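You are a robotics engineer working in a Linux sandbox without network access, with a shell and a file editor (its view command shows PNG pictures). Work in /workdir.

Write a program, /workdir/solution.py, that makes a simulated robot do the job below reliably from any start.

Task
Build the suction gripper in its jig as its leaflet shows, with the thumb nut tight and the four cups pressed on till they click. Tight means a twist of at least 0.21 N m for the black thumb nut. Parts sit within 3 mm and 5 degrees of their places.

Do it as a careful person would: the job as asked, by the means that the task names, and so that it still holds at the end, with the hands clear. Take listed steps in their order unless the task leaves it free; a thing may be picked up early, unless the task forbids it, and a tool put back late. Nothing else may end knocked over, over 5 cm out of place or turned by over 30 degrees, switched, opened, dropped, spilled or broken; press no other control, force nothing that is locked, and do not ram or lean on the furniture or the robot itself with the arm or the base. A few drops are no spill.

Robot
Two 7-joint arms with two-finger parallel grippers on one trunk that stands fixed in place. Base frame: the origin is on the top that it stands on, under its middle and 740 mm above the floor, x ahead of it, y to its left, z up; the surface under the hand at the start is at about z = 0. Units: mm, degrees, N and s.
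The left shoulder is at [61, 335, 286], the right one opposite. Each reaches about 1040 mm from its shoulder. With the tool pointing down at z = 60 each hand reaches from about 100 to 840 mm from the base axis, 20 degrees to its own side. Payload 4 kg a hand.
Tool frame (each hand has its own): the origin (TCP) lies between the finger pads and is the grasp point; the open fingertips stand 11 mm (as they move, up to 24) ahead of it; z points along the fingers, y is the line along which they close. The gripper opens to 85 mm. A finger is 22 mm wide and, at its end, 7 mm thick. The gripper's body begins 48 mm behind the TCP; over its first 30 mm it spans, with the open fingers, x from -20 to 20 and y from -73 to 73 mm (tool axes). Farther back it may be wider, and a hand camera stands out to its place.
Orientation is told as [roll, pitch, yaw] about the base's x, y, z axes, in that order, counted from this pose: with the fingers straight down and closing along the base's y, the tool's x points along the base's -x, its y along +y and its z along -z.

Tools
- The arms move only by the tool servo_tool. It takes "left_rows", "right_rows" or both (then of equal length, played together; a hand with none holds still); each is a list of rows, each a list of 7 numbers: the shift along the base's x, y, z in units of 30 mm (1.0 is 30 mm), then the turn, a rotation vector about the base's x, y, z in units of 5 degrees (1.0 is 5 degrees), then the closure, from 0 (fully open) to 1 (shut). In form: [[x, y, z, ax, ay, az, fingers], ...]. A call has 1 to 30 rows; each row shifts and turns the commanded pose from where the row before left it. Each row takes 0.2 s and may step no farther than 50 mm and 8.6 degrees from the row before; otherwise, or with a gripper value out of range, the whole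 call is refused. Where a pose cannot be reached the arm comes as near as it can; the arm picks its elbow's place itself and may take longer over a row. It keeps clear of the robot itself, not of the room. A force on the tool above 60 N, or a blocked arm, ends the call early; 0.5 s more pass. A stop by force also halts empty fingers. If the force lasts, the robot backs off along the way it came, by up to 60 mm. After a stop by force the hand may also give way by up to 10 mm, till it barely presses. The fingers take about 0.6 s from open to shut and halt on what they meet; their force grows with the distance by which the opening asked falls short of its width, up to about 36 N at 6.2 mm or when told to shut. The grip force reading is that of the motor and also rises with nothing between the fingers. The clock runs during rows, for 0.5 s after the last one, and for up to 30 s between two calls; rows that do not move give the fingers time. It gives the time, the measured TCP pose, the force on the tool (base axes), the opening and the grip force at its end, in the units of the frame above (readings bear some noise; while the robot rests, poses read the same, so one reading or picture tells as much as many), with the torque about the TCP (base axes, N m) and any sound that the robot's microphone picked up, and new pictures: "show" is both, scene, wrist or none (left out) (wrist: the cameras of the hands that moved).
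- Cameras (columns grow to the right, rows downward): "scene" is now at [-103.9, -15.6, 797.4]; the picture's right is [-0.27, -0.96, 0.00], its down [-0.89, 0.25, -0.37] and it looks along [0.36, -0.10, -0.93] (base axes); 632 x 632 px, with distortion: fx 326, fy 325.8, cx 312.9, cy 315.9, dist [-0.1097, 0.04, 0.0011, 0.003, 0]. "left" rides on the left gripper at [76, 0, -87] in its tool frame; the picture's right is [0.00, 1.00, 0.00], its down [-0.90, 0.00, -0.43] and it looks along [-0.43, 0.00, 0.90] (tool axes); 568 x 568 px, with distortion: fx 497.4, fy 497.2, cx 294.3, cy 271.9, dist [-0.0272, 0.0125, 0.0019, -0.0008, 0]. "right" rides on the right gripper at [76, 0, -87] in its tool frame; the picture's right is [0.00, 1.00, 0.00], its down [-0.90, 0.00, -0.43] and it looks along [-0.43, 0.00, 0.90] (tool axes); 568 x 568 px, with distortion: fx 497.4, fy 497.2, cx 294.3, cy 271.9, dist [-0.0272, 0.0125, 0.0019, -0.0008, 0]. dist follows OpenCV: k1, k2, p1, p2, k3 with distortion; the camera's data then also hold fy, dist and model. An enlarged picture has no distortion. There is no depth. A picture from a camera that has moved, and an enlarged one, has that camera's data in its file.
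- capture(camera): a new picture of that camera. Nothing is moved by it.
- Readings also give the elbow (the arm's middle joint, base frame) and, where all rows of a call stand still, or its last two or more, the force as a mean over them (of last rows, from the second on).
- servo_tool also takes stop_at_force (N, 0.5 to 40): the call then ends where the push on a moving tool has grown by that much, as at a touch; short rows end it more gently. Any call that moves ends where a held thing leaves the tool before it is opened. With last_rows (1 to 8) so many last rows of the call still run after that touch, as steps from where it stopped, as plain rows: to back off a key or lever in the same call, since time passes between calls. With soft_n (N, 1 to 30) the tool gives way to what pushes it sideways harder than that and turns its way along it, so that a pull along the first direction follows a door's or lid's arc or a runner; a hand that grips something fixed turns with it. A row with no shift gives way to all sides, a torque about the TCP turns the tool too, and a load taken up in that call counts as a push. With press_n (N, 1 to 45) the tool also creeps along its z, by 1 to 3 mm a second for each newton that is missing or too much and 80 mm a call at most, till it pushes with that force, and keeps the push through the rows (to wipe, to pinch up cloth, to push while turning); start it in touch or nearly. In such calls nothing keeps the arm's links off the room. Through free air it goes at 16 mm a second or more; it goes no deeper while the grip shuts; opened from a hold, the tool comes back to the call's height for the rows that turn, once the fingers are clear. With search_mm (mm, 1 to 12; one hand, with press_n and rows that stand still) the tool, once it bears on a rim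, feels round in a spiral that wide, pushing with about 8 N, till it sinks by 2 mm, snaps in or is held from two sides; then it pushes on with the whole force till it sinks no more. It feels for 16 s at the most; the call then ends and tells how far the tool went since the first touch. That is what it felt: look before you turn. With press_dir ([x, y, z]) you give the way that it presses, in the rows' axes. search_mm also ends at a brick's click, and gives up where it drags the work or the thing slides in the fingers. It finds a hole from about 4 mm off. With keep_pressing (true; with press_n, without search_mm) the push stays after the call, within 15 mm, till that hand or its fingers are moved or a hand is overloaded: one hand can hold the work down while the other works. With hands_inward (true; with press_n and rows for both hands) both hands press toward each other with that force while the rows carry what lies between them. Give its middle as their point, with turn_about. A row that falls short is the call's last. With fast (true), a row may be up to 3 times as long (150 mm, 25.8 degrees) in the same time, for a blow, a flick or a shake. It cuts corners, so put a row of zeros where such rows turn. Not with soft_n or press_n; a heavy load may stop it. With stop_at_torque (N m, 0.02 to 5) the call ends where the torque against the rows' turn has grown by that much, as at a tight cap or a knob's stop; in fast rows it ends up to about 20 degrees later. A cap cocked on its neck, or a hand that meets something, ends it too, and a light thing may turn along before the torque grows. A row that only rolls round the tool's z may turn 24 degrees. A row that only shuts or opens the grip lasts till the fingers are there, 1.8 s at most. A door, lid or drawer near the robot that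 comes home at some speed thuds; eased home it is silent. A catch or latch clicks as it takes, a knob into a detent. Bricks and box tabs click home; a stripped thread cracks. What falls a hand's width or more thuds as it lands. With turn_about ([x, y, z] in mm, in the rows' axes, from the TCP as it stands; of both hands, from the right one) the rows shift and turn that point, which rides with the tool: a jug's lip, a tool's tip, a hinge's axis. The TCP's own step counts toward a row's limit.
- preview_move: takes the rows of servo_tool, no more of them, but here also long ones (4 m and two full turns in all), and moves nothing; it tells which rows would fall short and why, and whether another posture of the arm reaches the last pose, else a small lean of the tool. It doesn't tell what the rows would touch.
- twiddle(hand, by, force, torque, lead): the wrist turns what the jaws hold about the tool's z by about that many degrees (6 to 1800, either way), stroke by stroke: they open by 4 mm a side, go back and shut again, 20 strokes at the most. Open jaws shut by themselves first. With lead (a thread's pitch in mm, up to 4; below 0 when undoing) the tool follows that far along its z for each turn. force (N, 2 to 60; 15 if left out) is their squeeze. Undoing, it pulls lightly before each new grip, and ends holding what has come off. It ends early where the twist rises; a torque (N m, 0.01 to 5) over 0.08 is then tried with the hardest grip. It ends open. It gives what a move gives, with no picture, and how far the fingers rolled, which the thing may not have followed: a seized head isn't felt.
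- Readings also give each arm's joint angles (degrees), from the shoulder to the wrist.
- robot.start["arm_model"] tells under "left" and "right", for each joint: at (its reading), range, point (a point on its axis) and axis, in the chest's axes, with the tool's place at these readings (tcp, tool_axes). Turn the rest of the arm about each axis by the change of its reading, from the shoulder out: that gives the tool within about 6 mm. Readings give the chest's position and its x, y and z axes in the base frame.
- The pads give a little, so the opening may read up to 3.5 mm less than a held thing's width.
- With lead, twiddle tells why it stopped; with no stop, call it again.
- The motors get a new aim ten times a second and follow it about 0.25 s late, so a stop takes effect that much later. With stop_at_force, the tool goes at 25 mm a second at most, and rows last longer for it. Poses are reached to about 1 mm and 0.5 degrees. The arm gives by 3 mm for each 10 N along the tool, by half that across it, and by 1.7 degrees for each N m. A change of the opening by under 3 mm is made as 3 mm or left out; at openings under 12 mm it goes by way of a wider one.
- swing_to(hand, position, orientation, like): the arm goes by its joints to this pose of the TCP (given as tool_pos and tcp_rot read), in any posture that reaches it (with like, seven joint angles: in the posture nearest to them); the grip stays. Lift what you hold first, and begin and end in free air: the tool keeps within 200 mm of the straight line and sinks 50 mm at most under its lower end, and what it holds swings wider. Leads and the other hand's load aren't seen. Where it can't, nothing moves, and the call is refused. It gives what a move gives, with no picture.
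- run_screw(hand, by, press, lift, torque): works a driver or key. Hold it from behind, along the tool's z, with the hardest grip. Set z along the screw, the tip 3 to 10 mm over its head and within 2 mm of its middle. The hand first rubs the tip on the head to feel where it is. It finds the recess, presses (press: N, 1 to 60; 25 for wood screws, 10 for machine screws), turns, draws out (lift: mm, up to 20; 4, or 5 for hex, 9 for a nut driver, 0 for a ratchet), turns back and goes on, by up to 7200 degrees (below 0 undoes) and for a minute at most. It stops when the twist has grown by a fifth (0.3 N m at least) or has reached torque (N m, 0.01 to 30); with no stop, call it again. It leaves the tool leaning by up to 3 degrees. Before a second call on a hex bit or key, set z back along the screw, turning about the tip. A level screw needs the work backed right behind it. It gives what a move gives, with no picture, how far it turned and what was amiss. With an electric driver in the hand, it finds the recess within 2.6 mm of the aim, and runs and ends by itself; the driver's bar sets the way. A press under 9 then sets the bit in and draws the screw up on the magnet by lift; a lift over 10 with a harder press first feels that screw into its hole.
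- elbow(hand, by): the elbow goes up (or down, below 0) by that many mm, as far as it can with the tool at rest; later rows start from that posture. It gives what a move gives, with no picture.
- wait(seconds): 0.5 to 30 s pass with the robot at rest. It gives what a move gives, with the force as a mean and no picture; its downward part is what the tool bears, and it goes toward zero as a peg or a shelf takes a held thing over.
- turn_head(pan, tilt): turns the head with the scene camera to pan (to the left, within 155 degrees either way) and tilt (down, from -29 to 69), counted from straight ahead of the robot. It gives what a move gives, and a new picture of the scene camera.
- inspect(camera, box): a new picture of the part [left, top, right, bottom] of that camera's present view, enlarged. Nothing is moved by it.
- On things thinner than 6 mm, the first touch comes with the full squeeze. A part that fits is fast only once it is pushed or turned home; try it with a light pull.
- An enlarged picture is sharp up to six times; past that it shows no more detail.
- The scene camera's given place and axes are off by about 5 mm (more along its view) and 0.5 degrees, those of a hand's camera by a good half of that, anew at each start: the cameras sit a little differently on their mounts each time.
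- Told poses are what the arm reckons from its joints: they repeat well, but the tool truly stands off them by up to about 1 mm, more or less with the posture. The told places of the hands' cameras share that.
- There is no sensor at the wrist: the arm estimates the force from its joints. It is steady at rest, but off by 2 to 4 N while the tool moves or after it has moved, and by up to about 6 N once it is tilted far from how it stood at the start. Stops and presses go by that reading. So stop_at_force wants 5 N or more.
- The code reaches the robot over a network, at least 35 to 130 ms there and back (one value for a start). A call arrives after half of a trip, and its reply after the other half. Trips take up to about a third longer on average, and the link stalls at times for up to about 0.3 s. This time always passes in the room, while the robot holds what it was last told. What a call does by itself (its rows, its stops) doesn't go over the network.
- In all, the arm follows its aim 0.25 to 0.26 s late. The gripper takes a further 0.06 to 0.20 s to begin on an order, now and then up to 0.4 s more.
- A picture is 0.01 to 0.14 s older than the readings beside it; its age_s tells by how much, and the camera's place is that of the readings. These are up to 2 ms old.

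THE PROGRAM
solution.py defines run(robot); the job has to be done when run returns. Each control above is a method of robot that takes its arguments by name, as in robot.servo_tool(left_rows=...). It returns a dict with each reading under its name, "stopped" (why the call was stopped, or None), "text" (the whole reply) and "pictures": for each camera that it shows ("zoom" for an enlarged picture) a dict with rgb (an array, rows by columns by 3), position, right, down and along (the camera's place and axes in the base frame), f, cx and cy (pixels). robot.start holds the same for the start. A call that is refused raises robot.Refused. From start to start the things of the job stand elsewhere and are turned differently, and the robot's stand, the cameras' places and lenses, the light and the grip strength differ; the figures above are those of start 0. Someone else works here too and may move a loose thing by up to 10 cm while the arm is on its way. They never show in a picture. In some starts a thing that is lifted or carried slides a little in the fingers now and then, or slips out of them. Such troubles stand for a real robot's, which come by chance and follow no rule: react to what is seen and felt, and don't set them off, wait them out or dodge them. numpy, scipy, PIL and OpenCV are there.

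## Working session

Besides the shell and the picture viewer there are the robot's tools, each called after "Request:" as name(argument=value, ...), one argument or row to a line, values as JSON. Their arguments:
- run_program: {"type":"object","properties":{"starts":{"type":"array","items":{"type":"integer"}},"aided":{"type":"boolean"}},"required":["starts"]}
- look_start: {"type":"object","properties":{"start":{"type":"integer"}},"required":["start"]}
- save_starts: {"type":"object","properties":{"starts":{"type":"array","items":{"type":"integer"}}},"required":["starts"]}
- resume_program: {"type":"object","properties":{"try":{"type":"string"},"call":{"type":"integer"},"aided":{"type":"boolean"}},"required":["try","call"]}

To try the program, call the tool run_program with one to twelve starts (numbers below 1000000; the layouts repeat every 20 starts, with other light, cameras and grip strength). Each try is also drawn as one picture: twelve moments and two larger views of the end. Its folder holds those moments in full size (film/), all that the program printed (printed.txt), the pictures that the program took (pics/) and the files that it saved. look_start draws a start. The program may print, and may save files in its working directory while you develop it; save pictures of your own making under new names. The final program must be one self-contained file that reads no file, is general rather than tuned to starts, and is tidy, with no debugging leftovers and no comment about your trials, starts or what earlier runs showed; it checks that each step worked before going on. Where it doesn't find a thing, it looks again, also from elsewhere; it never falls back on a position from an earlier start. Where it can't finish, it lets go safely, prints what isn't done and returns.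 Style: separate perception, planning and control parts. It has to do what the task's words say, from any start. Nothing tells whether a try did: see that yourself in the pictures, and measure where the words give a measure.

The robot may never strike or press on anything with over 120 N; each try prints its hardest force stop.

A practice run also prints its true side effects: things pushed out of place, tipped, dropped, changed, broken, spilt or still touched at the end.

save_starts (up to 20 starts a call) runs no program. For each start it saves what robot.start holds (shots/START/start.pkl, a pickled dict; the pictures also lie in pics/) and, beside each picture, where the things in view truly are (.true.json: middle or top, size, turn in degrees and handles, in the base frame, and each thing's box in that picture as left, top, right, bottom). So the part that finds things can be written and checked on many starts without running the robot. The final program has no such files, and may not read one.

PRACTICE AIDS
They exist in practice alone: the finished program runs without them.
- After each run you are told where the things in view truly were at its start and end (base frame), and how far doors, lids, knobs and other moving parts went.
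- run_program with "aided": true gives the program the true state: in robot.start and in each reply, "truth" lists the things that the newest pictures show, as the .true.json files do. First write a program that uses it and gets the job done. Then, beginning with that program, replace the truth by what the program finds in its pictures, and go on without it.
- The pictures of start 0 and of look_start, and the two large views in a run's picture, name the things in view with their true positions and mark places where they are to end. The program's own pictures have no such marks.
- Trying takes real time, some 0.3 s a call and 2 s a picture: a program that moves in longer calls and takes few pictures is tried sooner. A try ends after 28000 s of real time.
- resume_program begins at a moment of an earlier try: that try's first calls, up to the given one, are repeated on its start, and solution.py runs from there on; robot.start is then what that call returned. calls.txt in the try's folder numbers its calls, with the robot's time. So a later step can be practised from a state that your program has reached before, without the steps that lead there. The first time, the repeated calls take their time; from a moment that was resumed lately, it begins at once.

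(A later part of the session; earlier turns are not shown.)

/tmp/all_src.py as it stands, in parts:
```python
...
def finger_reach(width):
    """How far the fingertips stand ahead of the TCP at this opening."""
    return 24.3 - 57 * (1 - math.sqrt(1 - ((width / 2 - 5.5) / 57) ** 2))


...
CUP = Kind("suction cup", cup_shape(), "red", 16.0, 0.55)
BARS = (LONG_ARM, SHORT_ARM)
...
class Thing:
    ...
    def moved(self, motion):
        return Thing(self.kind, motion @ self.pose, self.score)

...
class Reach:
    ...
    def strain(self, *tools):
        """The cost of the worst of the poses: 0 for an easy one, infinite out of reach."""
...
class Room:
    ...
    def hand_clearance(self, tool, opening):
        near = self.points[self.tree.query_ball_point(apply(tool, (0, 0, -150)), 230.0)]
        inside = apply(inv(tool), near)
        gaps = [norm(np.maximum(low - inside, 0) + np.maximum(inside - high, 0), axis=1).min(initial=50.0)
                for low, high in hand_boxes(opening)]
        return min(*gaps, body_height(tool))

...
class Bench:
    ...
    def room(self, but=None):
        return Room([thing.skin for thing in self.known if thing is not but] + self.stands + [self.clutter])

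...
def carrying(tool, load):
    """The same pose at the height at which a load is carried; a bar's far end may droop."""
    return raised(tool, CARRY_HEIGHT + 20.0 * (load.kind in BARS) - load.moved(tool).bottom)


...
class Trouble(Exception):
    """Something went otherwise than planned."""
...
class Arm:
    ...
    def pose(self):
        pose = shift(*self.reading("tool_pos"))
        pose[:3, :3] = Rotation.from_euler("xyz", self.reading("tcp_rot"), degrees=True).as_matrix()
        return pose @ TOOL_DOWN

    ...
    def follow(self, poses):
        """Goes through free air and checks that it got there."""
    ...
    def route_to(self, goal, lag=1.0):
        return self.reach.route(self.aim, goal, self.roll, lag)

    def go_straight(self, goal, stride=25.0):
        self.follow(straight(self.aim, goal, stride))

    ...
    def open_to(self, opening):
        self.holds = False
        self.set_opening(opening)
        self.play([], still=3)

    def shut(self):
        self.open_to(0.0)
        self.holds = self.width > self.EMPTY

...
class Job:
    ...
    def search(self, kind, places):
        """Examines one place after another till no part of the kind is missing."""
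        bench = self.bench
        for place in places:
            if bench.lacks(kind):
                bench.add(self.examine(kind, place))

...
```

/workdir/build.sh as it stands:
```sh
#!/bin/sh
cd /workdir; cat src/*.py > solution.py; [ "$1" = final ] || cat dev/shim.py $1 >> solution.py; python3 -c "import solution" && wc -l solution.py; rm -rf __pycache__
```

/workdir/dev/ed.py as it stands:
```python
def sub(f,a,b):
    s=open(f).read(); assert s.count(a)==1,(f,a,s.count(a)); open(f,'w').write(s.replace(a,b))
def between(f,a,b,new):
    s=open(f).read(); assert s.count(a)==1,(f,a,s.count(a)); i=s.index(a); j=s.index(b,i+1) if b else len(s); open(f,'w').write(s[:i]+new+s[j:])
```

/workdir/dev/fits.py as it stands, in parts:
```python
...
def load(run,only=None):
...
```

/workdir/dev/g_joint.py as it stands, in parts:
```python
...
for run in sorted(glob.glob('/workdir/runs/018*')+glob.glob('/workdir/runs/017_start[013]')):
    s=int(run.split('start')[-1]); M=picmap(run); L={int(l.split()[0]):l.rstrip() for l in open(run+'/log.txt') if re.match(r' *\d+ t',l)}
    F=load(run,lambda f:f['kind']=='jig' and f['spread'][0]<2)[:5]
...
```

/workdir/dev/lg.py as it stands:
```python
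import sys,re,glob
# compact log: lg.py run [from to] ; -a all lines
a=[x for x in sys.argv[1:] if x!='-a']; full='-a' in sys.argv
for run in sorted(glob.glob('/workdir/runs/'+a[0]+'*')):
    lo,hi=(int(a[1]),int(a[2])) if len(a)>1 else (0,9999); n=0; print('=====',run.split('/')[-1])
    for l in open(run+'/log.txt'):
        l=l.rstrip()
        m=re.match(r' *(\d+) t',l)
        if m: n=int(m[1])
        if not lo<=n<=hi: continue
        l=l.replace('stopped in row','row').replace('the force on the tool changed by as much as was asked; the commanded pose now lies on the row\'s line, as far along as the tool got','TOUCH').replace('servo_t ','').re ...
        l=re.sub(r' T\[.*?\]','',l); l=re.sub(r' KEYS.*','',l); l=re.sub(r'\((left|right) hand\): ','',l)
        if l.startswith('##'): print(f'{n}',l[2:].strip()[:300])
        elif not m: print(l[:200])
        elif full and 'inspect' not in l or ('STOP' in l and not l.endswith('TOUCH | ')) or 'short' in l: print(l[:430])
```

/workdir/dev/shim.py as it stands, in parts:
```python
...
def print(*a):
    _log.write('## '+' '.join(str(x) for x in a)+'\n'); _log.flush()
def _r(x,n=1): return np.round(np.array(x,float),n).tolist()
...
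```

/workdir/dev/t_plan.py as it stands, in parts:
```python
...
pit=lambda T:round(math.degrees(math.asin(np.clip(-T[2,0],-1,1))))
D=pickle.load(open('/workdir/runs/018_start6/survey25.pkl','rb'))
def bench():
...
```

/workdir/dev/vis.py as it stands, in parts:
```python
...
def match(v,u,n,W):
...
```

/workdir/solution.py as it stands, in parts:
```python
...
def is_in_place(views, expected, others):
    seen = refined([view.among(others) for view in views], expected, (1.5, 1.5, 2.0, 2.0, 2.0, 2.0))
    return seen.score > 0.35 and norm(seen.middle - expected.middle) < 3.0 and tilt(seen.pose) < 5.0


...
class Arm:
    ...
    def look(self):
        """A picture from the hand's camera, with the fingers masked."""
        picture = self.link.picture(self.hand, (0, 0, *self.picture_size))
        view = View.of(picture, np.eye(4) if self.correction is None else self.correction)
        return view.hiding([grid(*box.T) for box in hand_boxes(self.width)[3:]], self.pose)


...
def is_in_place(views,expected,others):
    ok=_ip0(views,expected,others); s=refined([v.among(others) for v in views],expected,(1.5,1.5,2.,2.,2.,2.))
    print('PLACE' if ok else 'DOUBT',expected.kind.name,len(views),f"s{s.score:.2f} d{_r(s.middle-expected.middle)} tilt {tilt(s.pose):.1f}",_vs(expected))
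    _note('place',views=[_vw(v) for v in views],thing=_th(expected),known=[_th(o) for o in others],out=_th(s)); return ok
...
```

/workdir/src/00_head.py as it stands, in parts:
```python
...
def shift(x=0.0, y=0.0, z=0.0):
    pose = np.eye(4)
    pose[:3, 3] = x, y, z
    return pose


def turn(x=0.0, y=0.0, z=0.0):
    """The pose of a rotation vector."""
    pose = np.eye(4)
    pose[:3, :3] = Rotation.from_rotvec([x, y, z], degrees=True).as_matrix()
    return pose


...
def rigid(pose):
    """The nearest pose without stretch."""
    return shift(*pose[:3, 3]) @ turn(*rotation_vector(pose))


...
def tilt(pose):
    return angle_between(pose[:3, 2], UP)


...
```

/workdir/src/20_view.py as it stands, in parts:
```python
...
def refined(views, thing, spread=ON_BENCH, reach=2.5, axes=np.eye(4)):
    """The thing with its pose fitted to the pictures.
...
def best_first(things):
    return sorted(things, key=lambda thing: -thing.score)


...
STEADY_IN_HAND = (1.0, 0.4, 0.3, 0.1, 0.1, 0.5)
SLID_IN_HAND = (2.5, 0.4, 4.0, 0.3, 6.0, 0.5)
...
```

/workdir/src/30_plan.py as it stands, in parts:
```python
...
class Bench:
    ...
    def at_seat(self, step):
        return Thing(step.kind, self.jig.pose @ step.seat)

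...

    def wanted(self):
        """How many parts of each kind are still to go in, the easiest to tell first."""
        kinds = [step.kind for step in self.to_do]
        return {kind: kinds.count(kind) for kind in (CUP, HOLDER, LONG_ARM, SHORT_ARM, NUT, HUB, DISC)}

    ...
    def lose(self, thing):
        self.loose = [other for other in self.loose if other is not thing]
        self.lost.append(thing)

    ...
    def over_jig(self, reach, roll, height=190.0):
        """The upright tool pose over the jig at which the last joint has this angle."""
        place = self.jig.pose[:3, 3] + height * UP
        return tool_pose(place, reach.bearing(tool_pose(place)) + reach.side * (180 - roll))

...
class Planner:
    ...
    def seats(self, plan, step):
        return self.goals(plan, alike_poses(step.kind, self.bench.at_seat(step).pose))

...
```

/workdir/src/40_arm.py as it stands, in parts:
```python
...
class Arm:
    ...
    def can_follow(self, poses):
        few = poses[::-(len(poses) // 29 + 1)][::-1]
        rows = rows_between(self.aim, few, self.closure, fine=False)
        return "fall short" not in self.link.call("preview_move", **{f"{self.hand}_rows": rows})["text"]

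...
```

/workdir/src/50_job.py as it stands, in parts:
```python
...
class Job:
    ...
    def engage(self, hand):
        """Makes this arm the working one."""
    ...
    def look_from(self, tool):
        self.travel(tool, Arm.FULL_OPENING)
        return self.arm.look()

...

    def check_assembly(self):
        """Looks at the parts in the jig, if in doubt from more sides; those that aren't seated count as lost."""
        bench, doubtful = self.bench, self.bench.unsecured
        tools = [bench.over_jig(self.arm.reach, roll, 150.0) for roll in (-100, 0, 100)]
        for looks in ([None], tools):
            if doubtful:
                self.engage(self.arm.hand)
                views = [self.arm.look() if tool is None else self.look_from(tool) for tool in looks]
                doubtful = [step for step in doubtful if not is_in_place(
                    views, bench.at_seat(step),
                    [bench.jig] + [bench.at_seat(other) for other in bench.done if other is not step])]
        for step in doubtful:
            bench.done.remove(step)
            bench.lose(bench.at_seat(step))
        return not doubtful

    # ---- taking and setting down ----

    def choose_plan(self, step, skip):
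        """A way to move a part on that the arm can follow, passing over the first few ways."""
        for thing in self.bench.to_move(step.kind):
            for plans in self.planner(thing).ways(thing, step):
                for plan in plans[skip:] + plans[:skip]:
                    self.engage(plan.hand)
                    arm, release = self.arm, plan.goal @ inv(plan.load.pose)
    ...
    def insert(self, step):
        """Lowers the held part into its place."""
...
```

Request:
run_program(
  starts=[0,3,6,10],
  aided=true,
)

```text
start 0: the program ran to its end; ended at 1 s after 1 calls; force stops 0; side effects: none; picture: runs/019_start0/film.png
truly, at the start (base frame, mm): gripper hub middle [468.0, -164.0, 31.0], turned -107.0 degrees; brass cup holder middle [256.0, 26.0, 23.0], turned -175.0 degrees; brass cup holder middle [354.0, -268.0, 23.0], turned -106.0 degrees; brass cup holder middle [489.0, -51.0, 23.0], turned -120.0 degrees; brass cup holder middle [288.0, -235.0, 23.0], turned 142.0 degrees; long blue arm middle [395.0, 146.0, 7.0], turned -51.0 degrees; short black arm middle [452.0, 29.0, 7.0], turned 169.0 degrees; clamp disc middle [248.0, 118.0, 5.0], turned -147.0 degrees; black thumb nut middle [236.0, -346.0, 7.0], turned 35.0 degrees; red suction cup middle [209.0, -77.0, 15.0], turned -112.0 degrees; red suction cup middle [436.0, -251.0, 15.0], turned 61.0 degrees; red suction cup middle [372.0, -410.0, 15.0], turned 11.0 degrees; red suction cup middle [184.0, -181.0, 15.0], turned 141.0 degrees; gripper leaflet middle [634.0, -100.0, 133.0], turned -90.0 degrees; black top cover middle [405.0, -470.0, 9.0], turned -180.0 degrees; green light insert middle [305.0, -490.0, 16.0], turned -180.0 degrees
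truly, at the end (base frame, mm): gripper hub middle [468.0, -164.0, 31.0], turned -107.0 degrees; brass cup holder middle [256.0, 26.0, 23.0], turned -175.0 degrees; brass cup holder middle [354.0, -268.0, 23.0], turned -106.0 degrees; brass cup holder middle [489.0, -51.0, 23.0], turned -120.0 degrees; brass cup holder middle [288.0, -235.0, 23.0], turned 142.0 degrees; long blue arm middle [395.0, 146.0, 7.0], turned -51.0 degrees; short black arm middle [452.0, 29.0, 7.0], turned 169.0 degrees; clamp disc middle [248.0, 118.0, 5.0], turned -147.0 degrees; black thumb nut middle [236.0, -346.0, 7.0], turned 35.0 degrees; red suction cup middle [209.0, -77.0, 15.0], turned -112.0 degrees; red suction cup middle [436.0, -251.0, 15.0], turned 61.0 degrees; red suction cup middle [372.0, -410.0, 15.0], turned 11.0 degrees; red suction cup middle [184.0, -181.0, 15.0], turned 141.0 degrees; gripper leaflet middle [634.0, -100.0, 133.0], turned -90.0 degrees; black top cover middle [405.0, -470.0, 9.0], turned -180.0 degrees; green light insert middle [305.0, -490.0, 16.0], turned -180.0 degrees
ly()
    ~~~~~~~~~~~~~~~~~~~^^
  File "solution.py", line 1723, in check_assembly
    tools = [bench.over_jig(self.arm.reach, roll, 150.0) for roll in (-100, 0, 100)]
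             ~~~~~~~~~~~~~~^^^^^^^^^^^^^^^^^^^^^^^^^^^^^
  File "solution.py", line 1124, in over_jig
    place = self.jig.pose[:3, 3] + height * UP
            ^^^^^^^^^^^^^
AttributeError: 'NoneType' object has no attribute 'pose'

start 3: the program ran to its end; ended at 1 s after 1 calls; force stops 0; side effects: none; picture: runs/019_start3/film.png
truly, at the start (base frame, mm): gripper hub middle [239.0, 101.0, 31.0], turned -98.0 degrees; brass cup holder middle [140.0, -70.0, 23.0], turned 18.0 degrees; brass cup holder middle [189.0, -131.0, 23.0], turned 138.0 degrees; brass cup holder middle [458.0, -98.0, 23.0], turned -5.0 degrees; brass cup holder middle [290.0, -165.0, 23.0], turned -112.0 degrees; long blue arm middle [283.0, 309.0, 7.0], turned 20.0 degrees; short black arm middle [342.0, 162.0, 7.0], turned -155.0 degrees; clamp disc middle [207.0, 215.0, 5.0], turned -138.0 degrees; black thumb nut middle [280.0, -248.0, 7.0], turned 104.0 degrees; red suction cup middle [441.0, -50.0, 15.0], turned 174.0 degrees; red suction cup middle [118.0, -238.0, 15.0], turned 157.0 degrees; red suction cup middle [388.0, 69.0, 15.0], turned 33.0 degrees; red suction cup middle [425.0, -347.0, 15.0], turned 68.0 degrees; gripper leaflet middle [634.0, -50.0, 133.0], turned -90.0 degrees; black top cover middle [405.0, -420.0, 9.0], turned 180.0 degrees; green light insert middle [305.0, -440.0, 16.0], turned 180.0 degrees
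truly, at the end (base frame, mm): gripper hub middle [239.0, 101.0, 31.0], turned -98.0 degrees; brass cup holder middle [140.0, -70.0, 23.0], turned 18.0 degrees; brass cup holder middle [189.0, -131.0, 23.0], turned 138.0 degrees; brass cup holder middle [458.0, -98.0, 23.0], turned -5.0 degrees; brass cup holder middle [290.0, -165.0, 23.0], turned -112.0 degrees; long blue arm middle [283.0, 309.0, 7.0], turned 20.0 degrees; short black arm middle [342.0, 162.0, 7.0], turned -155.0 degrees; clamp disc middle [207.0, 215.0, 5.0], turned -138.0 degrees; black thumb nut middle [280.0, -248.0, 7.0], turned 104.0 degrees; red suction cup middle [441.0, -50.0, 15.0], turned 174.0 degrees; red suction cup middle [118.0, -238.0, 15.0], turned 157.0 degrees; red suction cup middle [388.0, 69.0, 15.0], turned 33.0 degrees; red suction cup middle [425.0, -347.0, 15.0], turned 68.0 degrees; gripper leaflet middle [634.0, -50.0, 133.0], turned -90.0 degrees; black top cover middle [405.0, -420.0, 9.0], turned 180.0 degrees; green light insert middle [305.0, -440.0, 16.0], turned 180.0 degrees
ly()
    ~~~~~~~~~~~~~~~~~~~^^
  File "solution.py", line 1723, in check_assembly
    tools = [bench.over_jig(self.arm.reach, roll, 150.0) for roll in (-100, 0, 100)]
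             ~~~~~~~~~~~~~~^^^^^^^^^^^^^^^^^^^^^^^^^^^^^
  File "solution.py", line 1124, in over_jig
    place = self.jig.pose[:3, 3] + height * UP
            ^^^^^^^^^^^^^
AttributeError: 'NoneType' object has no attribute 'pose'

start 6: the program ran to its end; ended at 1 s after 1 calls; force stops 0; side effects: none; picture: runs/019_start6/film.png
truly, at the start (base frame, mm): gripper hub middle [91.0, 56.0, 31.0], turned -174.0 degrees; brass cup holder middle [300.0, -354.0, 23.0], turned -113.0 degrees; brass cup holder middle [149.0, -116.0, 23.0], turned 19.0 degrees; brass cup holder middle [351.0, -377.0, 23.0], turned 177.0 degrees; brass cup holder middle [346.0, -269.0, 23.0], turned 175.0 degrees; long blue arm middle [171.0, 205.0, 7.0], turned -43.0 degrees; short black arm middle [433.0, -114.0, 7.0], turned -83.0 degrees; clamp disc middle [472.0, 138.0, 5.0], turned -36.0 degrees; black thumb nut middle [391.0, -233.0, 7.0], turned -23.0 degrees; red suction cup middle [336.0, 253.0, 15.0], turned 180.0 degrees; red suction cup middle [200.0, 31.0, 15.0], turned -122.0 degrees; red suction cup middle [125.0, -237.0, 15.0], turned 49.0 degrees; red suction cup middle [187.0, -57.0, 15.0], turned -18.0 degrees; black top cover middle [405.0, -420.0, 9.0], turned 180.0 degrees; gripper leaflet middle [634.0, -50.0, 133.0], turned -90.0 degrees; green light insert middle [305.0, -440.0, 16.0], turned 180.0 degrees
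truly, at the end (base frame, mm): gripper hub middle [91.0, 56.0, 31.0], turned -174.0 degrees; brass cup holder middle [300.0, -354.0, 23.0], turned -113.0 degrees; brass cup holder middle [149.0, -116.0, 23.0], turned 19.0 degrees; brass cup holder middle [351.0, -377.0, 23.0], turned 177.0 degrees; brass cup holder middle [346.0, -269.0, 23.0], turned 175.0 degrees; long blue arm middle [171.0, 205.0, 7.0], turned -43.0 degrees; short black arm middle [433.0, -114.0, 7.0], turned -83.0 degrees; clamp disc middle [472.0, 138.0, 5.0], turned -36.0 degrees; black thumb nut middle [391.0, -233.0, 7.0], turned -23.0 degrees; red suction cup middle [336.0, 253.0, 15.0], turned 180.0 degrees; red suction cup middle [200.0, 31.0, 15.0], turned -122.0 degrees; red suction cup middle [125.0, -237.0, 15.0], turned 49.0 degrees; red suction cup middle [187.0, -57.0, 15.0], turned -18.0 degrees; black top cover middle [405.0, -420.0, 9.0], turned 180.0 degrees; gripper leaflet middle [634.0, -50.0, 133.0], turned -90.0 degrees; green light insert middle [305.0, -440.0, 16.0], turned 180.0 degrees
ly()
    ~~~~~~~~~~~~~~~~~~~^^
  File "solution.py", line 1723, in check_assembly
    tools = [bench.over_jig(self.arm.reach, roll, 150.0) for roll in (-100, 0, 100)]
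             ~~~~~~~~~~~~~~^^^^^^^^^^^^^^^^^^^^^^^^^^^^^
  File "solution.py", line 1124, in over_jig
    place = self.jig.pose[:3, 3] + height * UP
            ^^^^^^^^^^^^^
AttributeError: 'NoneType' object has no attribute 'pose'

start 10: the program ran to its end; ended at 1 s after 1 calls; force stops 0; side effects: none; picture: runs/019_start10/film.png
truly, at the start (base frame, mm): gripper hub middle [384.0, 212.0, 31.0], turned -152.0 degrees; brass cup holder middle [386.0, 128.0, 23.0], turned -161.0 degrees; brass cup holder middle [346.0, -344.0, 23.0], turned -96.0 degrees; brass cup holder middle [362.0, -215.0, 23.0], turned 37.0 degrees; brass cup holder middle [287.0, -197.0, 23.0], turned 93.0 degrees; long blue arm middle [144.0, -4.0, 7.0], turned -31.0 degrees; short black arm middle [468.0, -9.0, 7.0], turned -70.0 degrees; clamp disc middle [270.0, 181.0, 5.0], turned 8.0 degrees; black thumb nut middle [321.0, -151.0, 7.0], turned 88.0 degrees; red suction cup middle [110.0, 200.0, 15.0], turned -124.0 degrees; red suction cup middle [228.0, -235.0, 15.0], turned 37.0 degrees; red suction cup middle [447.0, -151.0, 15.0], turned 134.0 degrees; red suction cup middle [379.0, -148.0, 15.0], turned -162.0 degrees; gripper leaflet middle [622.0, -16.0, 133.0], turned -91.0 degrees; black top cover middle [405.0, -370.0, 9.0], turned 180.0 degrees; green light insert middle [305.0, -390.0, 16.0], turned 180.0 degrees
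truly, at the end (base frame, mm): gripper hub middle [384.0, 212.0, 31.0], turned -152.0 degrees; brass cup holder middle [386.0, 128.0, 23.0], turned -161.0 degrees; brass cup holder middle [346.0, -344.0, 23.0], turned -96.0 degrees; brass cup holder middle [362.0, -215.0, 23.0], turned 37.0 degrees; brass cup holder middle [287.0, -197.0, 23.0], turned 93.0 degrees; long blue arm middle [144.0, -4.0, 7.0], turned -31.0 degrees; short black arm middle [468.0, -9.0, 7.0], turned -70.0 degrees; clamp disc middle [270.0, 181.0, 5.0], turned 8.0 degrees; black thumb nut middle [321.0, -151.0, 7.0], turned 88.0 degrees; red suction cup middle [110.0, 200.0, 15.0], turned -124.0 degrees; red suction cup middle [228.0, -235.0, 15.0], turned 37.0 degrees; red suction cup middle [447.0, -151.0, 15.0], turned 134.0 degrees; red suction cup middle [379.0, -148.0, 15.0], turned -162.0 degrees; gripper leaflet middle [622.0, -16.0, 133.0], turned -91.0 degrees; black top cover middle [405.0, -370.0, 9.0], turned 180.0 degrees; green light insert middle [305.0, -390.0, 16.0], turned 180.0 degrees
ly()
    ~~~~~~~~~~~~~~~~~~~^^
  File "solution.py", line 1723, in check_assembly
    tools = [bench.over_jig(self.arm.reach, roll, 150.0) for roll in (-100, 0, 100)]
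             ~~~~~~~~~~~~~~^^^^^^^^^^^^^^^^^^^^^^^^^^^^^
  File "solution.py", line 1124, in over_jig
    place = self.jig.pose[:3, 3] + height * UP
            ^^^^^^^^^^^^^
AttributeError: 'NoneType' object has no attribute 'pose'
```

```bash
cd /workdir && cat > /tmp/e.py <<'EOF'
import sys; sys.path.insert(0,'dev')
from ed import *
f='src/50_job.py'
between(f,'    def check_assembly(self):','    # ---- taking and','''    def check_assembly(self):
        """Looks at the parts in the jig, if in doubt from more sides; those that aren't seated count as lost."""
        bench, doubtful = self.bench, self.bench.unsecured
        if doubtful:
            self.engage(self.arm.hand)
            doubtful = bench.out_of_place(doubtful, [self.arm.look()])
        if doubtful:
            views = [self.look_from(bench.over_jig(self.arm.reach, roll, 150.0)) for roll in (-100, 0, 100)]
            doubtful = bench.out_of_place(doubtful, views)
        for step in doubtful:
            bench.done.remove(step)
            bench.lose(bench.at_seat(step))
        return not doubtful

''')
f='src/30_plan.py'
sub(f,'''    def wanted(self):''','''    def out_of_place(self, steps, views):
        """Those of the steps whose parts the views don't show in their seats."""
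        return [step for step in steps if not is_in_place(
            views, self.at_seat(step), [self.jig] + [self.at_seat(other) for other in self.done if other is not step])]

    def wanted(self):''')
EOF
python3 /tmp/e.py; ./build.sh; wc -l src/*; python3 -m pyflakes solution.py 2>&1 | head
```

```text
2071 solution.py
   98 src/00_head.py
  249 src/10_shapes.py
  520 src/20_view.py
  495 src/30_plan.py
  202 src/40_arm.py
  395 src/50_job.py
 1959 total
python3.13: No module named pyflakes
```

Request:
run_program(
  starts=[6],
  aided=true,
)

```text
start 6: the program ran to its end; ended at 675 s after 302 calls; force stops 0; side effects: none; picture: runs/020_start6/film.png
truly, at the start (base frame, mm): gripper hub middle [91.0, 56.0, 31.0], turned -174.0 degrees; brass cup holder middle [300.0, -354.0, 23.0], turned -113.0 degrees; brass cup holder middle [149.0, -116.0, 23.0], turned 19.0 degrees; brass cup holder middle [351.0, -377.0, 23.0], turned 177.0 degrees; brass cup holder middle [346.0, -269.0, 23.0], turned 175.0 degrees; long blue arm middle [171.0, 205.0, 7.0], turned -43.0 degrees; short black arm middle [433.0, -114.0, 7.0], turned -83.0 degrees; clamp disc middle [472.0, 138.0, 5.0], turned -36.0 degrees; black thumb nut middle [391.0, -233.0, 7.0], turned -23.0 degrees; red suction cup middle [336.0, 253.0, 15.0], turned 180.0 degrees; red suction cup middle [200.0, 31.0, 15.0], turned -122.0 degrees; red suction cup middle [125.0, -237.0, 15.0], turned 49.0 degrees; red suction cup middle [187.0, -57.0, 15.0], turned -18.0 degrees; black top cover middle [405.0, -420.0, 9.0], turned 180.0 degrees; gripper leaflet middle [634.0, -50.0, 133.0], turned -90.0 degrees; green light insert middle [305.0, -440.0, 16.0], turned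 180.0 degrees
truly, at the end (base frame, mm): gripper hub middle [320.0, -50.0, 41.0], turned -90.0 degrees; brass cup holder middle [370.0, -50.0, 33.0], turned -99.0 degrees; brass cup holder middle [320.0, 16.0, 33.0], turned 49.0 degrees; brass cup holder middle [320.0, -116.0, 33.0], turned 174.0 degrees; long blue arm middle [320.0, -51.0, 39.0], turned -90.0 degrees; short black arm middle [320.0, -50.0, 39.0], turned -180.0 degrees; clamp disc middle [320.0, -50.0, 50.0], turned -36.0 degrees; black thumb nut middle [320.0, -50.0, 62.0], turned -25.0 degrees; red suction cup middle [370.0, -50.0, 62.0], turned 179.0 degrees; red suction cup middle [320.0, -116.0, 62.0], turned -93.0 degrees; red suction cup middle [270.0, -50.0, 62.0], turned 22.0 degrees; red suction cup middle [320.0, 16.0, 62.0], turned -5.0 degrees; orange lens middle [395.0, -520.0, 26.0], turned 180.0 degrees; black terminal base middle [285.0, -530.0, 21.0], turned 180.0 degrees; red light insert middle [445.0, -610.0, 16.0], turned 180.0 degrees; green light insert middle [305.0, -440.0, 16.0], turned 180.0 degrees
```

```bash
cd /workdir && python3 dev/lg.py 020_start6 | cut -c1-210 | head -150
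```

```text
===== 020_start6
16 CAL [-1.0,1.4,1.8] [-0.34,-0.03,0.0] [318.8,-49.2] 89.86 0.82
28 CAL [1.2,-3.1,-0.8] [-0.39,-0.21,-0.12] [319.3,-49.9] 89.77 0.78
28 SURVEY [(' cup',186,-57,0.88),(' cup',199,31,0.88),(' cup',125,-237,0.87),(' cup',334,253,0.82),('lder',150,-116,0.75),('lder',346,-269,0.68),('lder',352,-377,0.63),('lder',301,-354,0.62),(' arm',170,205,0.8
29 TAKE hub [91.0,57.0,30.0] tilt 0 right open 18.0 touch 276 pitch 10 seat
31 AGAIN hub s0.76 moved[-0.9,0.2,0.0] TRUE d[1.1,-0.9,0.5] tilt 0
33 AGAIN hub s0.66 moved[0.2,0.0,0.0] TRUE d[1.0,-0.9,0.5] tilt 0
38 HELD hub s0.69 moved[0.4,-0.3,0.1] [0.0,0.0,0.1] tilt 0.0 TRUE d[0.9,0.8,0.2] tilt 0
40 HELD hub s0.70 moved[0.2,-0.5,0.1] [-0.0,0.0,-0.1] tilt 0.1 TRUE d[0.0,0.6,-0.6] tilt 0
42 HELD hub s0.70 moved[0.1,-0.2,0.0] [-0.0,0.0,-0.0] tilt 0.1 TRUE d[0.6,1.2,-0.8] tilt 0
43 LINED jig [-0.1,-0.3,-0.0] s0.62
 44 t90 n10 d[0.0,0.0,-16.0] r sf p[320.0,-47.8,41.9] r[-0.1,-9.9,-90.3] F[-1.1,1.9,-0.3] w42.0 j[-16,110,24,42,16] e610 STOP=row 10 TOUCH |
44 GAP -0.2
47 PLACE hub 1 s0.79 d[0.1,-0.6,-1.5] tilt 1.2  TRUE d[0.7,-0.1,0.5] tilt 0
51 TAKE cup holder [150.0,-116.0,23.0] tilt 0 left open 18.0 touch 10 pitch 0 seat
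53 AGAIN cup holder s0.81 moved[-1.4,1.6,0.0] TRUE d[0.8,-1.2,0.0] tilt 0
55 AGAIN cup holder s0.81 moved[-0.1,-0.6,0.0] TRUE d[0.9,-0.6,0.0] tilt 0
60 HELD cup holder s0.76 moved[-0.2,0.3,0.1] [0.0,-0.0,-0.0] tilt 0.1 TRUE d[1.0,-0.4,-0.9] tilt 0
62 HELD cup holder s0.76 moved[-0.6,0.2,0.1] [0.0,-0.0,0.0] tilt 0.1 TRUE d[1.6,-0.4,-0.1] tilt 0
64 HELD cup holder s0.77 moved[0.2,-0.1,0.1] [-0.0,-0.0,0.0] tilt 0.1 TRUE d[1.4,-0.2,-0.7] tilt 0
65 LINED jig [-0.3,0.3,-0.0] s0.47
 66 t126 n10 d[0.0,0.0,-17.0] l sf p[320.2,15.9,46.1] r[-0.2,-0.1,134.7] F[-2.9,1.3,0.3] w19.9 j[-3,113,4,31,-8] e626 STOP=row 10 TOUCH |
66 GAP -0.1
69 PLACE hub 1 s0.84 d[-1.7,0.2,-1.8] tilt 0.8  TRUE d[0.7,-0.1,0.5] tilt 0
69 PLACE cup holder 1 s0.80 d[-0.5,0.2,-0.1] tilt 0.2  TRUE d[0.4,-0.1,0.0] tilt 0
70 TAKE cup holder [346.0,-269.0,23.0] tilt 0 left open 18.0 touch 10 pitch 0 seat
72 AGAIN cup holder s0.78 moved[-1.5,0.1,0.0] TRUE d[1.1,-0.2,0.0] tilt 0
74 AGAIN cup holder s0.77 moved[0.1,-0.3,0.0] TRUE d[1.0,0.1,0.0] tilt 0
79 HELD cup holder s0.70 moved[0.1,0.5,0.1] [0.0,-0.0,0.0] tilt 0.0 TRUE d[0.3,-1.3,-0.6] tilt 0
81 HELD cup holder s0.72 moved[-0.4,0.2,0.0] [0.0,-0.0,-0.0] tilt 0.1 TRUE d[0.9,-1.4,-0.4] tilt 0
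83 HELD cup holder s0.76 moved[-0.1,-0.3,0.1] [-0.0,-0.0,0.0] tilt 0.0 TRUE d[0.3,-0.9,-0.1] tilt 0
84 LINED jig [-0.0,0.0,0.0] s0.13
 85 t151 n10 d[0.0,0.0,-17.0] l sf p[319.4,-116.4,45.3] r[0.0,0.0,89.5] F[-0.7,1.6,1.7] w19.9 j[-14,91,14,45,19] e577 STOP=row 10 TOUCH |
85 GAP -0.0
88 PLACE hub 1 s0.66 d[-0.4,0.0,0.5] tilt 0.4  TRUE d[0.7,-0.1,0.5] tilt 0
88 PLACE cup holder 1 s0.76 d[0.1,0.7,0.3] tilt 0.5  TRUE d[0.4,-0.1,0.0] tilt 0
88 PLACE cup holder 1 s0.81 d[-0.1,0.1,-0.4] tilt 0.3  TRUE d[0.9,-1.1,0.0] tilt 0
93 TAKE cup holder [352.0,-377.0,23.0] tilt 0 right open 18.0 touch 10 pitch 0 seat
95 AGAIN cup holder s0.64 moved[-1.8,-0.2,0.0] TRUE d[0.8,-0.2,0.0] tilt 0
97 AGAIN cup holder s0.66 moved[0.6,-0.0,0.0] TRUE d[0.2,-0.2,-0.0] tilt 0
102 HELD cup holder s0.71 moved[-0.4,-0.1,0.1] [0.0,-0.0,0.0] tilt 0.0 TRUE d[1.2,0.0,-0.3] tilt 0
104 HELD cup holder s0.80 moved[-0.4,-0.3,0.1] [0.0,-0.0,0.0] tilt 0.1 TRUE d[1.3,0.3,-0.6] tilt 0
106 HELD cup holder s0.78 moved[0.2,-0.2,0.1] [0.0,-0.0,0.0] tilt 0.1 TRUE d[1.0,1.0,-0.5] tilt 0
107 LINED jig [-0.0,-0.1,-0.0] s0.36
108 t193 n10 d[0.0,0.0,-17.0] r sf p[269.3,-50.6,44.8] r[-0.2,-0.2,-150.4] F[0.2,0.6,1.0] w19.7 j[4,124,-5,24,-18] e642 STOP=row 10 TOUCH |
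108 GAP -0.3
111 DOUBT hub 1 s0.80 d[-0.7,-0.5,-3.1] tilt 0.7  TRUE d[0.7,-0.1,0.5] tilt 0
111 PLACE cup holder 1 s0.91 d[0.1,0.3,-1.1] tilt 0.9  TRUE d[0.4,-0.1,0.0] tilt 0
111 PLACE cup holder 1 s0.80 d[0.0,-0.6,-0.0] tilt 0.3  TRUE d[0.9,-1.1,0.0] tilt 0
111 PLACE cup holder 1 s0.71 d[-0.4,-0.1,-0.6] tilt 0.3  TRUE d[0.7,-0.3,0.0] tilt 0
117 PLACE hub 3 s0.68 d[0.1,0.1,-0.6] tilt 0.6  TRUE d[0.7,-0.1,0.5] tilt 0
118 TAKE cup holder [301.0,-354.0,23.0] tilt 0 right open 18.0 touch 11 pitch 10 seat
120 AGAIN cup holder s0.73 moved[-1.6,-0.2,0.0] TRUE d[0.8,0.1,-0.0] tilt 0
122 AGAIN cup holder s0.76 moved[-0.2,-0.2,0.0] TRUE d[1.0,0.2,-0.0] tilt 0
127 HELD cup holder s0.74 moved[0.2,-0.2,0.1] [-0.0,-0.0,0.0] tilt 0.1 TRUE d[0.7,0.6,-0.1] tilt 0
129 HELD cup holder s0.78 moved[-0.4,-0.0,0.1] [0.0,-0.0,-0.0] tilt 0.0 TRUE d[1.5,0.8,-0.3] tilt 0
131 HELD cup holder s0.76 moved[-0.4,0.0,0.1] [-0.0,-0.0,0.0] tilt 0.0 TRUE d[2.0,0.6,-1.0] tilt 0
132 LINED jig [-0.1,0.0,0.0] s0.22
133 t233 n10 d[0.0,0.0,-17.0] r sf p[371.5,-49.9,44.0] r[0.0,-9.9,-165.1] F[-0.9,-0.9,-0.1] w19.9 j[6,102,-11,46,-15] e601 STOP=row 10 TOUCH |
133 GAP -0.2
136 PLACE hub 1 s0.74 d[-0.6,0.7,-0.1] tilt 0.9  TRUE d[0.7,-0.1,0.5] tilt 0
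136 PLACE cup holder 1 s0.76 d[-0.5,0.1,-0.3] tilt 0.6  TRUE d[0.4,-0.1,0.0] tilt 0
136 PLACE cup holder 1 s0.43 d[-0.2,-0.2,0.5] tilt 0.1  TRUE d[0.9,-1.1,0.0] tilt 0
136 PLACE cup holder 1 s0.39 d[-0.3,0.5,0.5] tilt 0.2  TRUE d[0.7,-0.3,0.0] tilt 0
136 PLACE cup holder 1 s0.67 d[-0.2,-0.1,-0.4] tilt 0.3  TRUE d[0.7,0.1,0.0] tilt 0
137 TAKE long blue arm [170.0,205.0,7.0] tilt 0 right open 18.0 touch 231 pitch 0 seat
139 AGAIN long blue arm s0.84 moved[0.5,0.2,0.0] TRUE d[0.8,-0.3,0.0] tilt 0
141 AGAIN long blue arm s0.82 moved[0.2,0.0,0.0] TRUE d[0.6,-0.4,0.0] tilt 0
146 HELD long blue arm s0.73 moved[-0.2,-0.3,0.0] [-0.0,0.0,0.3] tilt 0.1 TRUE d[-0.3,-0.2,0.5] tilt 0
148 HELD long blue arm s0.76 moved[-0.3,-0.2,0.0] [-0.0,0.0,-0.0] tilt 0.1 TRUE d[-0.7,1.0,0.3] tilt 0
150 HELD long blue arm s0.73 moved[0.1,-0.2,0.1] [0.0,0.0,-0.0] tilt 0.1 TRUE d[-0.9,0.2,-0.3] tilt 0
151 LINED jig [0.2,0.0,-0.0] s0.23
152 GAP -0.3
156 PLACE cup holder 1 s0.77 d[-0.3,-0.2,-0.8] tilt 0.7  TRUE d[0.7,-0.3,0.0] tilt 0
156 PLACE cup holder 1 s0.77 d[0.6,-0.2,-0.4] tilt 0.3  TRUE d[0.7,0.1,0.0] tilt 0
156 PLACE long blue arm 1 s0.78 d[0.4,-0.4,0.5] tilt 0.6  TRUE d[0.7,-1.1,0.0] tilt 0
157 TAKE short black arm [431.0,-113.0,7.0] tilt 0 right open 18.0 touch 242 pitch 0 seat
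159 AGAIN short black arm s0.72 moved[1.0,-1.1,0.0] TRUE d[0.8,-0.3,0.0] tilt 0
161 AGAIN short black arm s0.77 moved[-0.0,-0.1,0.0] TRUE d[0.8,-0.2,0.0] tilt 0
166 HELD short black arm s0.84 moved[0.2,-0.1,0.1] [-0.0,0.0,0.5] tilt 0.1 TRUE d[-0.6,-0.0,-0.1] tilt 0
168 HELD short black arm s0.80 moved[-0.6,0.4,-0.1] [0.0,-0.0,0.0] tilt 0.3 TRUE d[0.1,-0.0,0.3] tilt 0
170 HELD short black arm s0.77 moved[0.0,0.1,0.1] [0.0,0.0,-0.0] tilt 0.2 TRUE d[0.4,0.3,0.0] tilt 0
171 LINED jig [0.2,-0.0,-0.0] s0.12
172 t294 n24 d[0.0,0.0,-45.0] r sf p[284.0,-49.6,58.9] r[-0.1,-0.2,-179.7] F[0.6,1.8,-0.6] w22.1 j[6,122,-7,28,-44] e648 STOP=row 24 TOUCH |
172 GAP -0.1
175 PLACE long blue arm 1 s0.85 d[-0.3,-0.5,-0.3] tilt 0.9  TRUE d[0.7,-0.1,0.0] tilt 0
175 PLACE short black arm 1 s0.87 d[-0.4,0.2,0.1] tilt 0.1  TRUE d[-0.3,-0.1,0.0] tilt 0
176 TAKE clamp disc [469.0,138.0,4.0] tilt 0 right open 18.0 touch 6 pitch 0 seat
178 AGAIN clamp disc s0.84 moved[1.7,-0.8,0.0] TRUE d[0.9,0.3,0.5] tilt 0
180 AGAIN clamp disc s0.80 moved[0.7,-0.1,0.0] TRUE d[0.2,0.4,0.5] tilt 0
185 HELD clamp disc s0.59 moved[-0.2,-0.4,-0.0] [0.0,0.0,-0.0] tilt 0.0 TRUE d[0.1,0.3,0.1] tilt 0
187 HELD clamp disc s0.62 moved[0.5,-0.2,0.1] [0.0,0.0,-0.0] tilt 0.1 TRUE d[0.0,1.0,-0.3] tilt 0
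189 HELD clamp disc s0.66 moved[-0.3,-0.0,-0.0] [-0.0,0.0,0.0] tilt 0.1 TRUE d[0.1,0.9,-0.8] tilt 0
190 LINED jig [0.2,0.0,0.0] s0.21
191 t321 n19 d[0.0,0.0,-34.0] r sf p[319.7,-50.1,71.4] r[0.0,-0.3,-135.7] F[-3.5,1.2,-0.1] w33.6 j[-5,117,5,32,-7] e646 STOP=row 19 TOUCH |
191 GAP 0.0
194 PLACE clamp disc 1 s0.91 d[0.0,0.4,-0.4] tilt 0.4  TRUE d[0.7,-0.1,0.5] tilt 0
195 TAKE thumb nut [390.0,-232.0,7.0] tilt 0 right open 18.0 touch 9 pitch 0 seat
197 AGAIN thumb nut s0.81 moved[0.2,-0.7,0.0] TRUE d[0.5,-0.1,0.0] tilt 0
199 AGAIN thumb nut s0.70 moved[-0.1,0.0,0.0] TRUE d[0.6,-0.1,0.0] tilt 0
204 HELD thumb nut s0.74 moved[-0.4,-0.1,-0.0] [0.0,0.0,0.0] tilt 0.0 TRUE d[0.5,0.4,-0.3] tilt 3
206 HELD thumb nut s0.68 moved[0.2,-0.1,0.0] [0.0,0.0,0.0] tilt 0.3 TRUE d[0.3,0.4,-0.7] tilt 3
208 HELD thumb nut s0.67 moved[0.2,-0.2,0.0] [0.0,0.0,0.0] tilt 0.3 TRUE d[0.3,-0.3,-0.2] tilt 3
209 LINED jig [0.0,0.1,0.0] s0.22
210 t345 n14 d[0.0,0.0,-25.0] r sf p[319.3,-49.8,89.8] r[0.6,0.2,-135.5] F[-0.5,1.1,0.0] w27.6 j[-5,116,6,35,-8] e656 STOP=row 10 TOUCH |
210 GAP 7.2
213 t411 twiddle r {'by': 1800,'lead': 1.25,'torque': 0.33} p[319.7,-50.3,85.9] r[0.8,0.4,4.8] F[-0.9,1.9,-0.3] w41.5 j[57,118,-46,48,-175] e609 STOP=None | fingers rolled: 940.0 / strokes: 6
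214 t484 twiddle r {'by': 1800,'lead': 1.25,'torque': 0.33} p[319.8,-51.3,84.0] r[0.7,0.5,4.9] F[-1.5,2.5,-1.4] w41.3 j[57,118,-46,48,-175] e609 STOP=None | fingers rolled: 900.0 / strokes: 6
215 t523 twiddle r {'by': 1800,'lead': 1.25,'torque': 0.33} p[320.1,-50.4,83.4] r[-0.1,-0.7,83.8] F[0.2,1.6,-0.8] w41.3 j[33,118,-29,38,-114] e643 STOP=the twist at the wrist rose to the torque asked for | fing
216 t535 twiddle r {'by': 1800,'lead': 1.25,'torque': 0.33} p[320.2,-49.8,83.3] r[-0.1,-0.8,77.0] F[-0.4,-0.2,-1.9] w41.3 j[35,118,-30,38,-120] e641 STOP=the twist at the wrist rose to the torque asked for | fi
218 TAKE suction cup [186.0,-57.0,15.0] tilt 0 right open 18.0 touch 17 pitch 0 seat
220 AGAIN suction cup s0.84 moved[-0.6,0.6,0.0] TRUE d[1.3,-1.0,0.0] tilt 0
222 AGAIN suction cup s0.83 moved[0.5,-0.4,0.0] TRUE d[0.8,-0.6,0.0] tilt 0
227 HELD suction cup s0.52 moved[0.3,-0.8,0.0] [-0.0,-0.0,-0.1] tilt 0.1 TRUE d[-0.5,-0.0,0.1] tilt 2
229 HELD suction cup s0.55 moved[-0.3,-0.4,-0.1] [-0.0,-0.0,-0.1] tilt 0.2 TRUE d[0.2,1.1,-0.2] tilt 1
231 HELD suction cup s0.46 moved[-0.6,0.2,-0.1] [0.0,-0.0,-0.0] tilt 0.2 TRUE d[1.0,0.7,-1.6] tilt 1
232 LINED jig [-0.1,0.0,-0.0] s0.13
233 t561 n11 d[0.0,0.0,-19.0] r sf p[320.5,16.7,76.8] r[0.2,-0.2,-105.1] F[-0.6,1.6,-1.6] w31.2 j[-4,107,4,39,18] e632 STOP=row 10 TOUCH |
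233 GAP 0.6
234 t563 n15 d[0.0,0.0,-20.5] r {'stop_at_force': 25.0} p[321.5,17.0,75.7] r[-0.1,0.1,-105.2] F[-1.0,0.0,0.2] w31.2 j[-4,107,4,38,19] e631 STOP=row 10 TOUCH | heard: snap
234 GAP -0.5
237 TAKE suction cup [199.0,31.0,15.0] tilt 0 right open 18.0 touch 17 pitch 0 seat
239 AGAIN suction cup s0.84 moved[0.2,0.4,0.0] TRUE d[0.4,-0.5,0.0] tilt 0
241 AGAIN suction cup s0.81 moved[-0.1,0.1,0.0] TRUE d[0.6,-0.6,0.0] tilt 0
246 HELD suction cup s0.60 moved[-0.3,-0.6,-0.0] [-0.0,-0.0,-0.1] tilt 0.0 TRUE d[0.0,0.5,-0.5] tilt 1
248 HELD suction cup s0.52 moved[0.2,-0.5,0.0] [-0.0,-0.0,-0.1] tilt 0.1 TRUE d[-0.2,0.3,-0.6] tilt 1
250 HELD suction cup s0.51 moved[-0.3,-0.3,-0.1] [-0.0,-0.0,-0.0] tilt 0.1 TRUE d[0.4,0.3,-1.3] tilt 2
251 LINED jig [0.0,-0.0,0.0] s0.09
252 t588 n11 d[0.0,0.0,-19.0] r sf p[320.7,-116.1,76.9] r[-0.1,0.1,-105.3] F[-1.8,0.2,-0.1] w31.2 j[-4,125,4,28,32] e662 STOP=row 11 TOUCH |
252 GAP 0.8
253 t590 n15 d[0.0,0.0,-20.5] r {'stop_at_force': 25.0} p[321.0,-116.2,75.9] r[0.2,0.2,-105.2] F[-1.8,2.0,-0.2] w31.2 j[-4,125,4,28,31] e662 STOP=row 9 TOUCH | heard: snap
253 GAP -0.2
260 TAKE suction cup [125.0,-237.0,15.0] tilt 0 left open 18.0 touch 17 pitch 10 seat
263 AGAIN suction cup s0.85 moved[-0.8,1.4,0.0] TRUE d[0.5,-1.2,0.0] tilt 0
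265 AGAIN suction cup s0.85 moved[-0.1,-0.3,0.0] TRUE d[0.6,-1.0,0.0] tilt 0
270 HELD suction cup s0.68 moved[-0.2,-0.4,0.1] [-0.0,-0.0,-0.0] tilt 0.0 TRUE d[-0.3,0.7,-0.3] tilt 1
272 HELD suction cup s0.73 moved[-1.7,0.7,-3.8] [0.0,-0.4,0.1] tilt 0.6 TRUE d[1.4,0.4,-1.4] tilt 1
274 HELD suction cup s0.63 moved[-0.7,-0.3,-0.1] [-0.0,-0.0,0.1] tilt 0.2 TRUE d[1.2,1.1,-1.9] tilt 1
275 LINED jig [-0.0,0.3,0.0] s0.09
276 t632 n11 d[0.0,0.0,-19.0] l sf p[272.4,-48.9,71.9] r[0.0,-9.6,-165.1] F[-2.4,2.5,1.2] w31.2 j[4,104,-16,44,-56] e622 STOP=row 11 TOUCH |
276 GAP 0.3
277 t635 n15 d[0.0,0.0,-20.5] l {'stop_at_force': 25.0} p[272.8,-49.6,70.4] r[0.0,-9.6,-165.1] F[-2.0,2.8,0.8] w31.2 j[4,104,-16,43,-56] e621 STOP=row 11 TOUCH | heard: snap
277 GAP -1.2
280 TAKE suction cup [334.0,253.0,15.0] tilt 0 left open 18.0 touch 17 pitch 0 seat
282 AGAIN suction cup s0.87 moved[0.6,-0.0,0.0] TRUE d[1.3,0.2,0.0] tilt 0
284 AGAIN suction cup s0.86 moved[0.0,0.2,0.0] TRUE d[1.3,-0.0,0.0] tilt 0
289 HELD suction cup s0.68 moved[0.1,0.2,0.0] [0.0,-0.0,-0.1] tilt 0.1 TRUE d[1.6,0.1,-0.6] tilt 1
291 HELD suction cup s0.67 moved[-0.0,0.2,-0.0] [-0.0,-0.0,-0.1] tilt 0.1 TRUE d[1.8,0.7,-0.7] tilt 1
293 HELD suction cup s0.63 moved[-0.2,0.0,-0.1] [-0.0,-0.0,0.0] tilt 0.1 TRUE d[1.5,0.2,-1.7] tilt 1
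294 LINED jig [-0.3,0.4,0.0] s0.15
```

```bash
cd /workdir && cat > /tmp/e.py <<'EOF'
import sys; sys.path.insert(0,'dev')
from ed import *
f='src/20_view.py'
between(f,'SLID_IN_HAND = ',None,'''SLID_IN_HAND = (3.5, 0.4, 3.5, 0.3, 5.0, 0.5)


def fitted_in_hand(view, tool, load, opening):
    """A held thing's pose in the tool's frame; it is taken as slid only where that fits clearly better."""
    squeeze = np.diag([1.0, min((opening + 1.5) / 32, 1.0) if load.kind is CUP else 1.0, 1.0, 1.0])
    pad = finger_reach(opening) - 6.0

    def fitted(x, z, swing, spread, reach):
        slide = shift(x, 0.0, z + pad) @ turn(y=swing) @ shift(z=-pad)
        thing = refined([view], load.moved(tool @ squeeze @ slide), spread, reach, tool)
        return Thing(load.kind, rigid(inv(tool @ squeeze) @ thing.pose), thing.score)

    steady = fitted(0, 0, 0, STEADY_IN_HAND, 3.0)
    slides = [(0, 0), (0, 6), (0, -6), (6, 0), (-6, 0)]
    swings = (0, -12, 12, -25, 25, -45, 45) if steady.score < 0.4 else (0,)
    slid = best_first(fitted(*slide, swing, SLID_IN_HAND, 4.0) for slide, swing in product(slides, swings))[0]
    has_moved = norm(slid.skin - load.skin, axis=1).max() > 2.5
    return slid if has_moved and slid.score > steady.score + 0.08 else steady
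''')
EOF
python3 /tmp/e.py
cat > dev/xdrop.py <<'EOF'


# drops parts on purpose, tilted, somewhere on the way
_co0=Job.carry_over
_rng=None; _DROP=dict(p=0.4,most=7); _drops=[0]
def _co(self,goal):
    global _rng
    arm,plan=self.arm,self.plan
    if _rng is None: _rng=np.random.default_rng(int(abs(self.bench.jig.pose[1,3])*1000)+int(_tm.time())%1000)
    if plan.step is not None and _drops[0]<_DROP['most'] and _rng.random()<_DROP['p'] and not getattr(plan,'tried',0):
        _drops[0]+=1
        poses=arm.route_to(carrying(goal@inv(plan.load.pose),plan.load)); k=int(len(poses)*max(_rng.uniform(-.6,1.1),0))
        if k: arm.follow(poses[:k])
        here=arm.aim; room=self.bench.room()
        for _ in range(20):
            t=here@turn(y=_rng.uniform(-45,45)*(.3 if plan.load.kind in BARS else 1))@turn(x=_rng.uniform(-15,15))
            if arm.reach.strain(t)<20 and room.hand_clearance(t,60)>15: break
        else: t=here
        arm.go_straight(t); L=plan.load.moved(t); print('DROP',plan.load.kind.name,_r(L.middle,0),'tilt',round(tilt(L.pose)))
        arm.open_to(plan.grip.width+25); arm.go_straight(here); arm.shut()
        raise Trouble('dropped on purpose')
    plan.tried=1
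    return _co0(self,goal)
Job.carry_over=_co
EOF
cat > dev/sm.py <<'EOF'
import sys,re,glob
# only odd things: sm.py RUN [-s]
for run in sorted(glob.glob('/workdir/runs/'+sys.argv[1]+'*'),key=lambda r:(r.split('start')[0],int(r.split('start')[-1]))):
    print('=====',run.split('/')[-1]); n=0; take=''; odd=False; jams=0
    for l in open(run+'/log.txt'):
        l=l.rstrip(); m=re.match(r' *(\d+) t',l)
        if m:
            n=int(m[1])
            s=re.search(r'STOP=(.*?) \| (.*?)$',l)
            if s and ('above' in s[1] or 'blocked' in s[1] or ('heard' in l and 'snap' not in l and 'thud' not in l)): print(n,'STOP',s[1][:90],'|',re.findall(r'heard: [a-z ]*',l))
            if 'fall short' in l: print(n,'PREVIEW',l[l.index('preview')+8:][:110])
            continue
        l=l[3:] if l.startswith('##') else l
        l=l.replace(', ',',').replace('cup holder','holder').replace('suction cup','cup').replace('.0,',',').replace('.0]',']')
        v=[float(x) for x in re.findall(r'-?\d+\.?\d*',l)]
        if l.startswith('TAKE'):
            take=l[5:]; odd=' TO ' in l or ' tilt 0 ' not in l or 'open 18' not in l or abs(v[-1])>20
            if odd: print(n,l)
            continue
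        if l.startswith('SURVEY'):
            if "-s" in sys.argv: print(n,l[:420])
            elif "MISSING" in l: print(n,"MISSING")
            continue
        if l.startswith(('CAL','LINED','PLACE')) and not(l.startswith('CAL') and v[-1]<.65): continue
        if l.startswith('DOUBT') and v[0]==1: continue
        if l.startswith('AGAIN') and 'GONE' not in l and v[0]>.55 and (len(v)<5 or max(map(abs,v[4:7]))<2.2): continue
        if l.startswith('HELD') and not(v[0]<.42 or max(map(abs,v[1:7]))>1.8 or (len(v)>8 and max(map(abs,v[8:11]))>2.6)): continue
        if l.startswith('GAP'):
            g=float(l.split()[1])
            if g>1.8 and not('nut' in take and 4<g<9.3):
                jams+=1
                if not(4<g<6.5): print(n,l,take[:12])
            continue
        if l.startswith('SEARCH') and v[-1]<1.8: continue
        if l.startswith('cpu'): l+=f' jams {jams}'
        print(n,l[:190])
EOF
./build.sh dev/xdrop.py
```

```text
2096 solution.py
```

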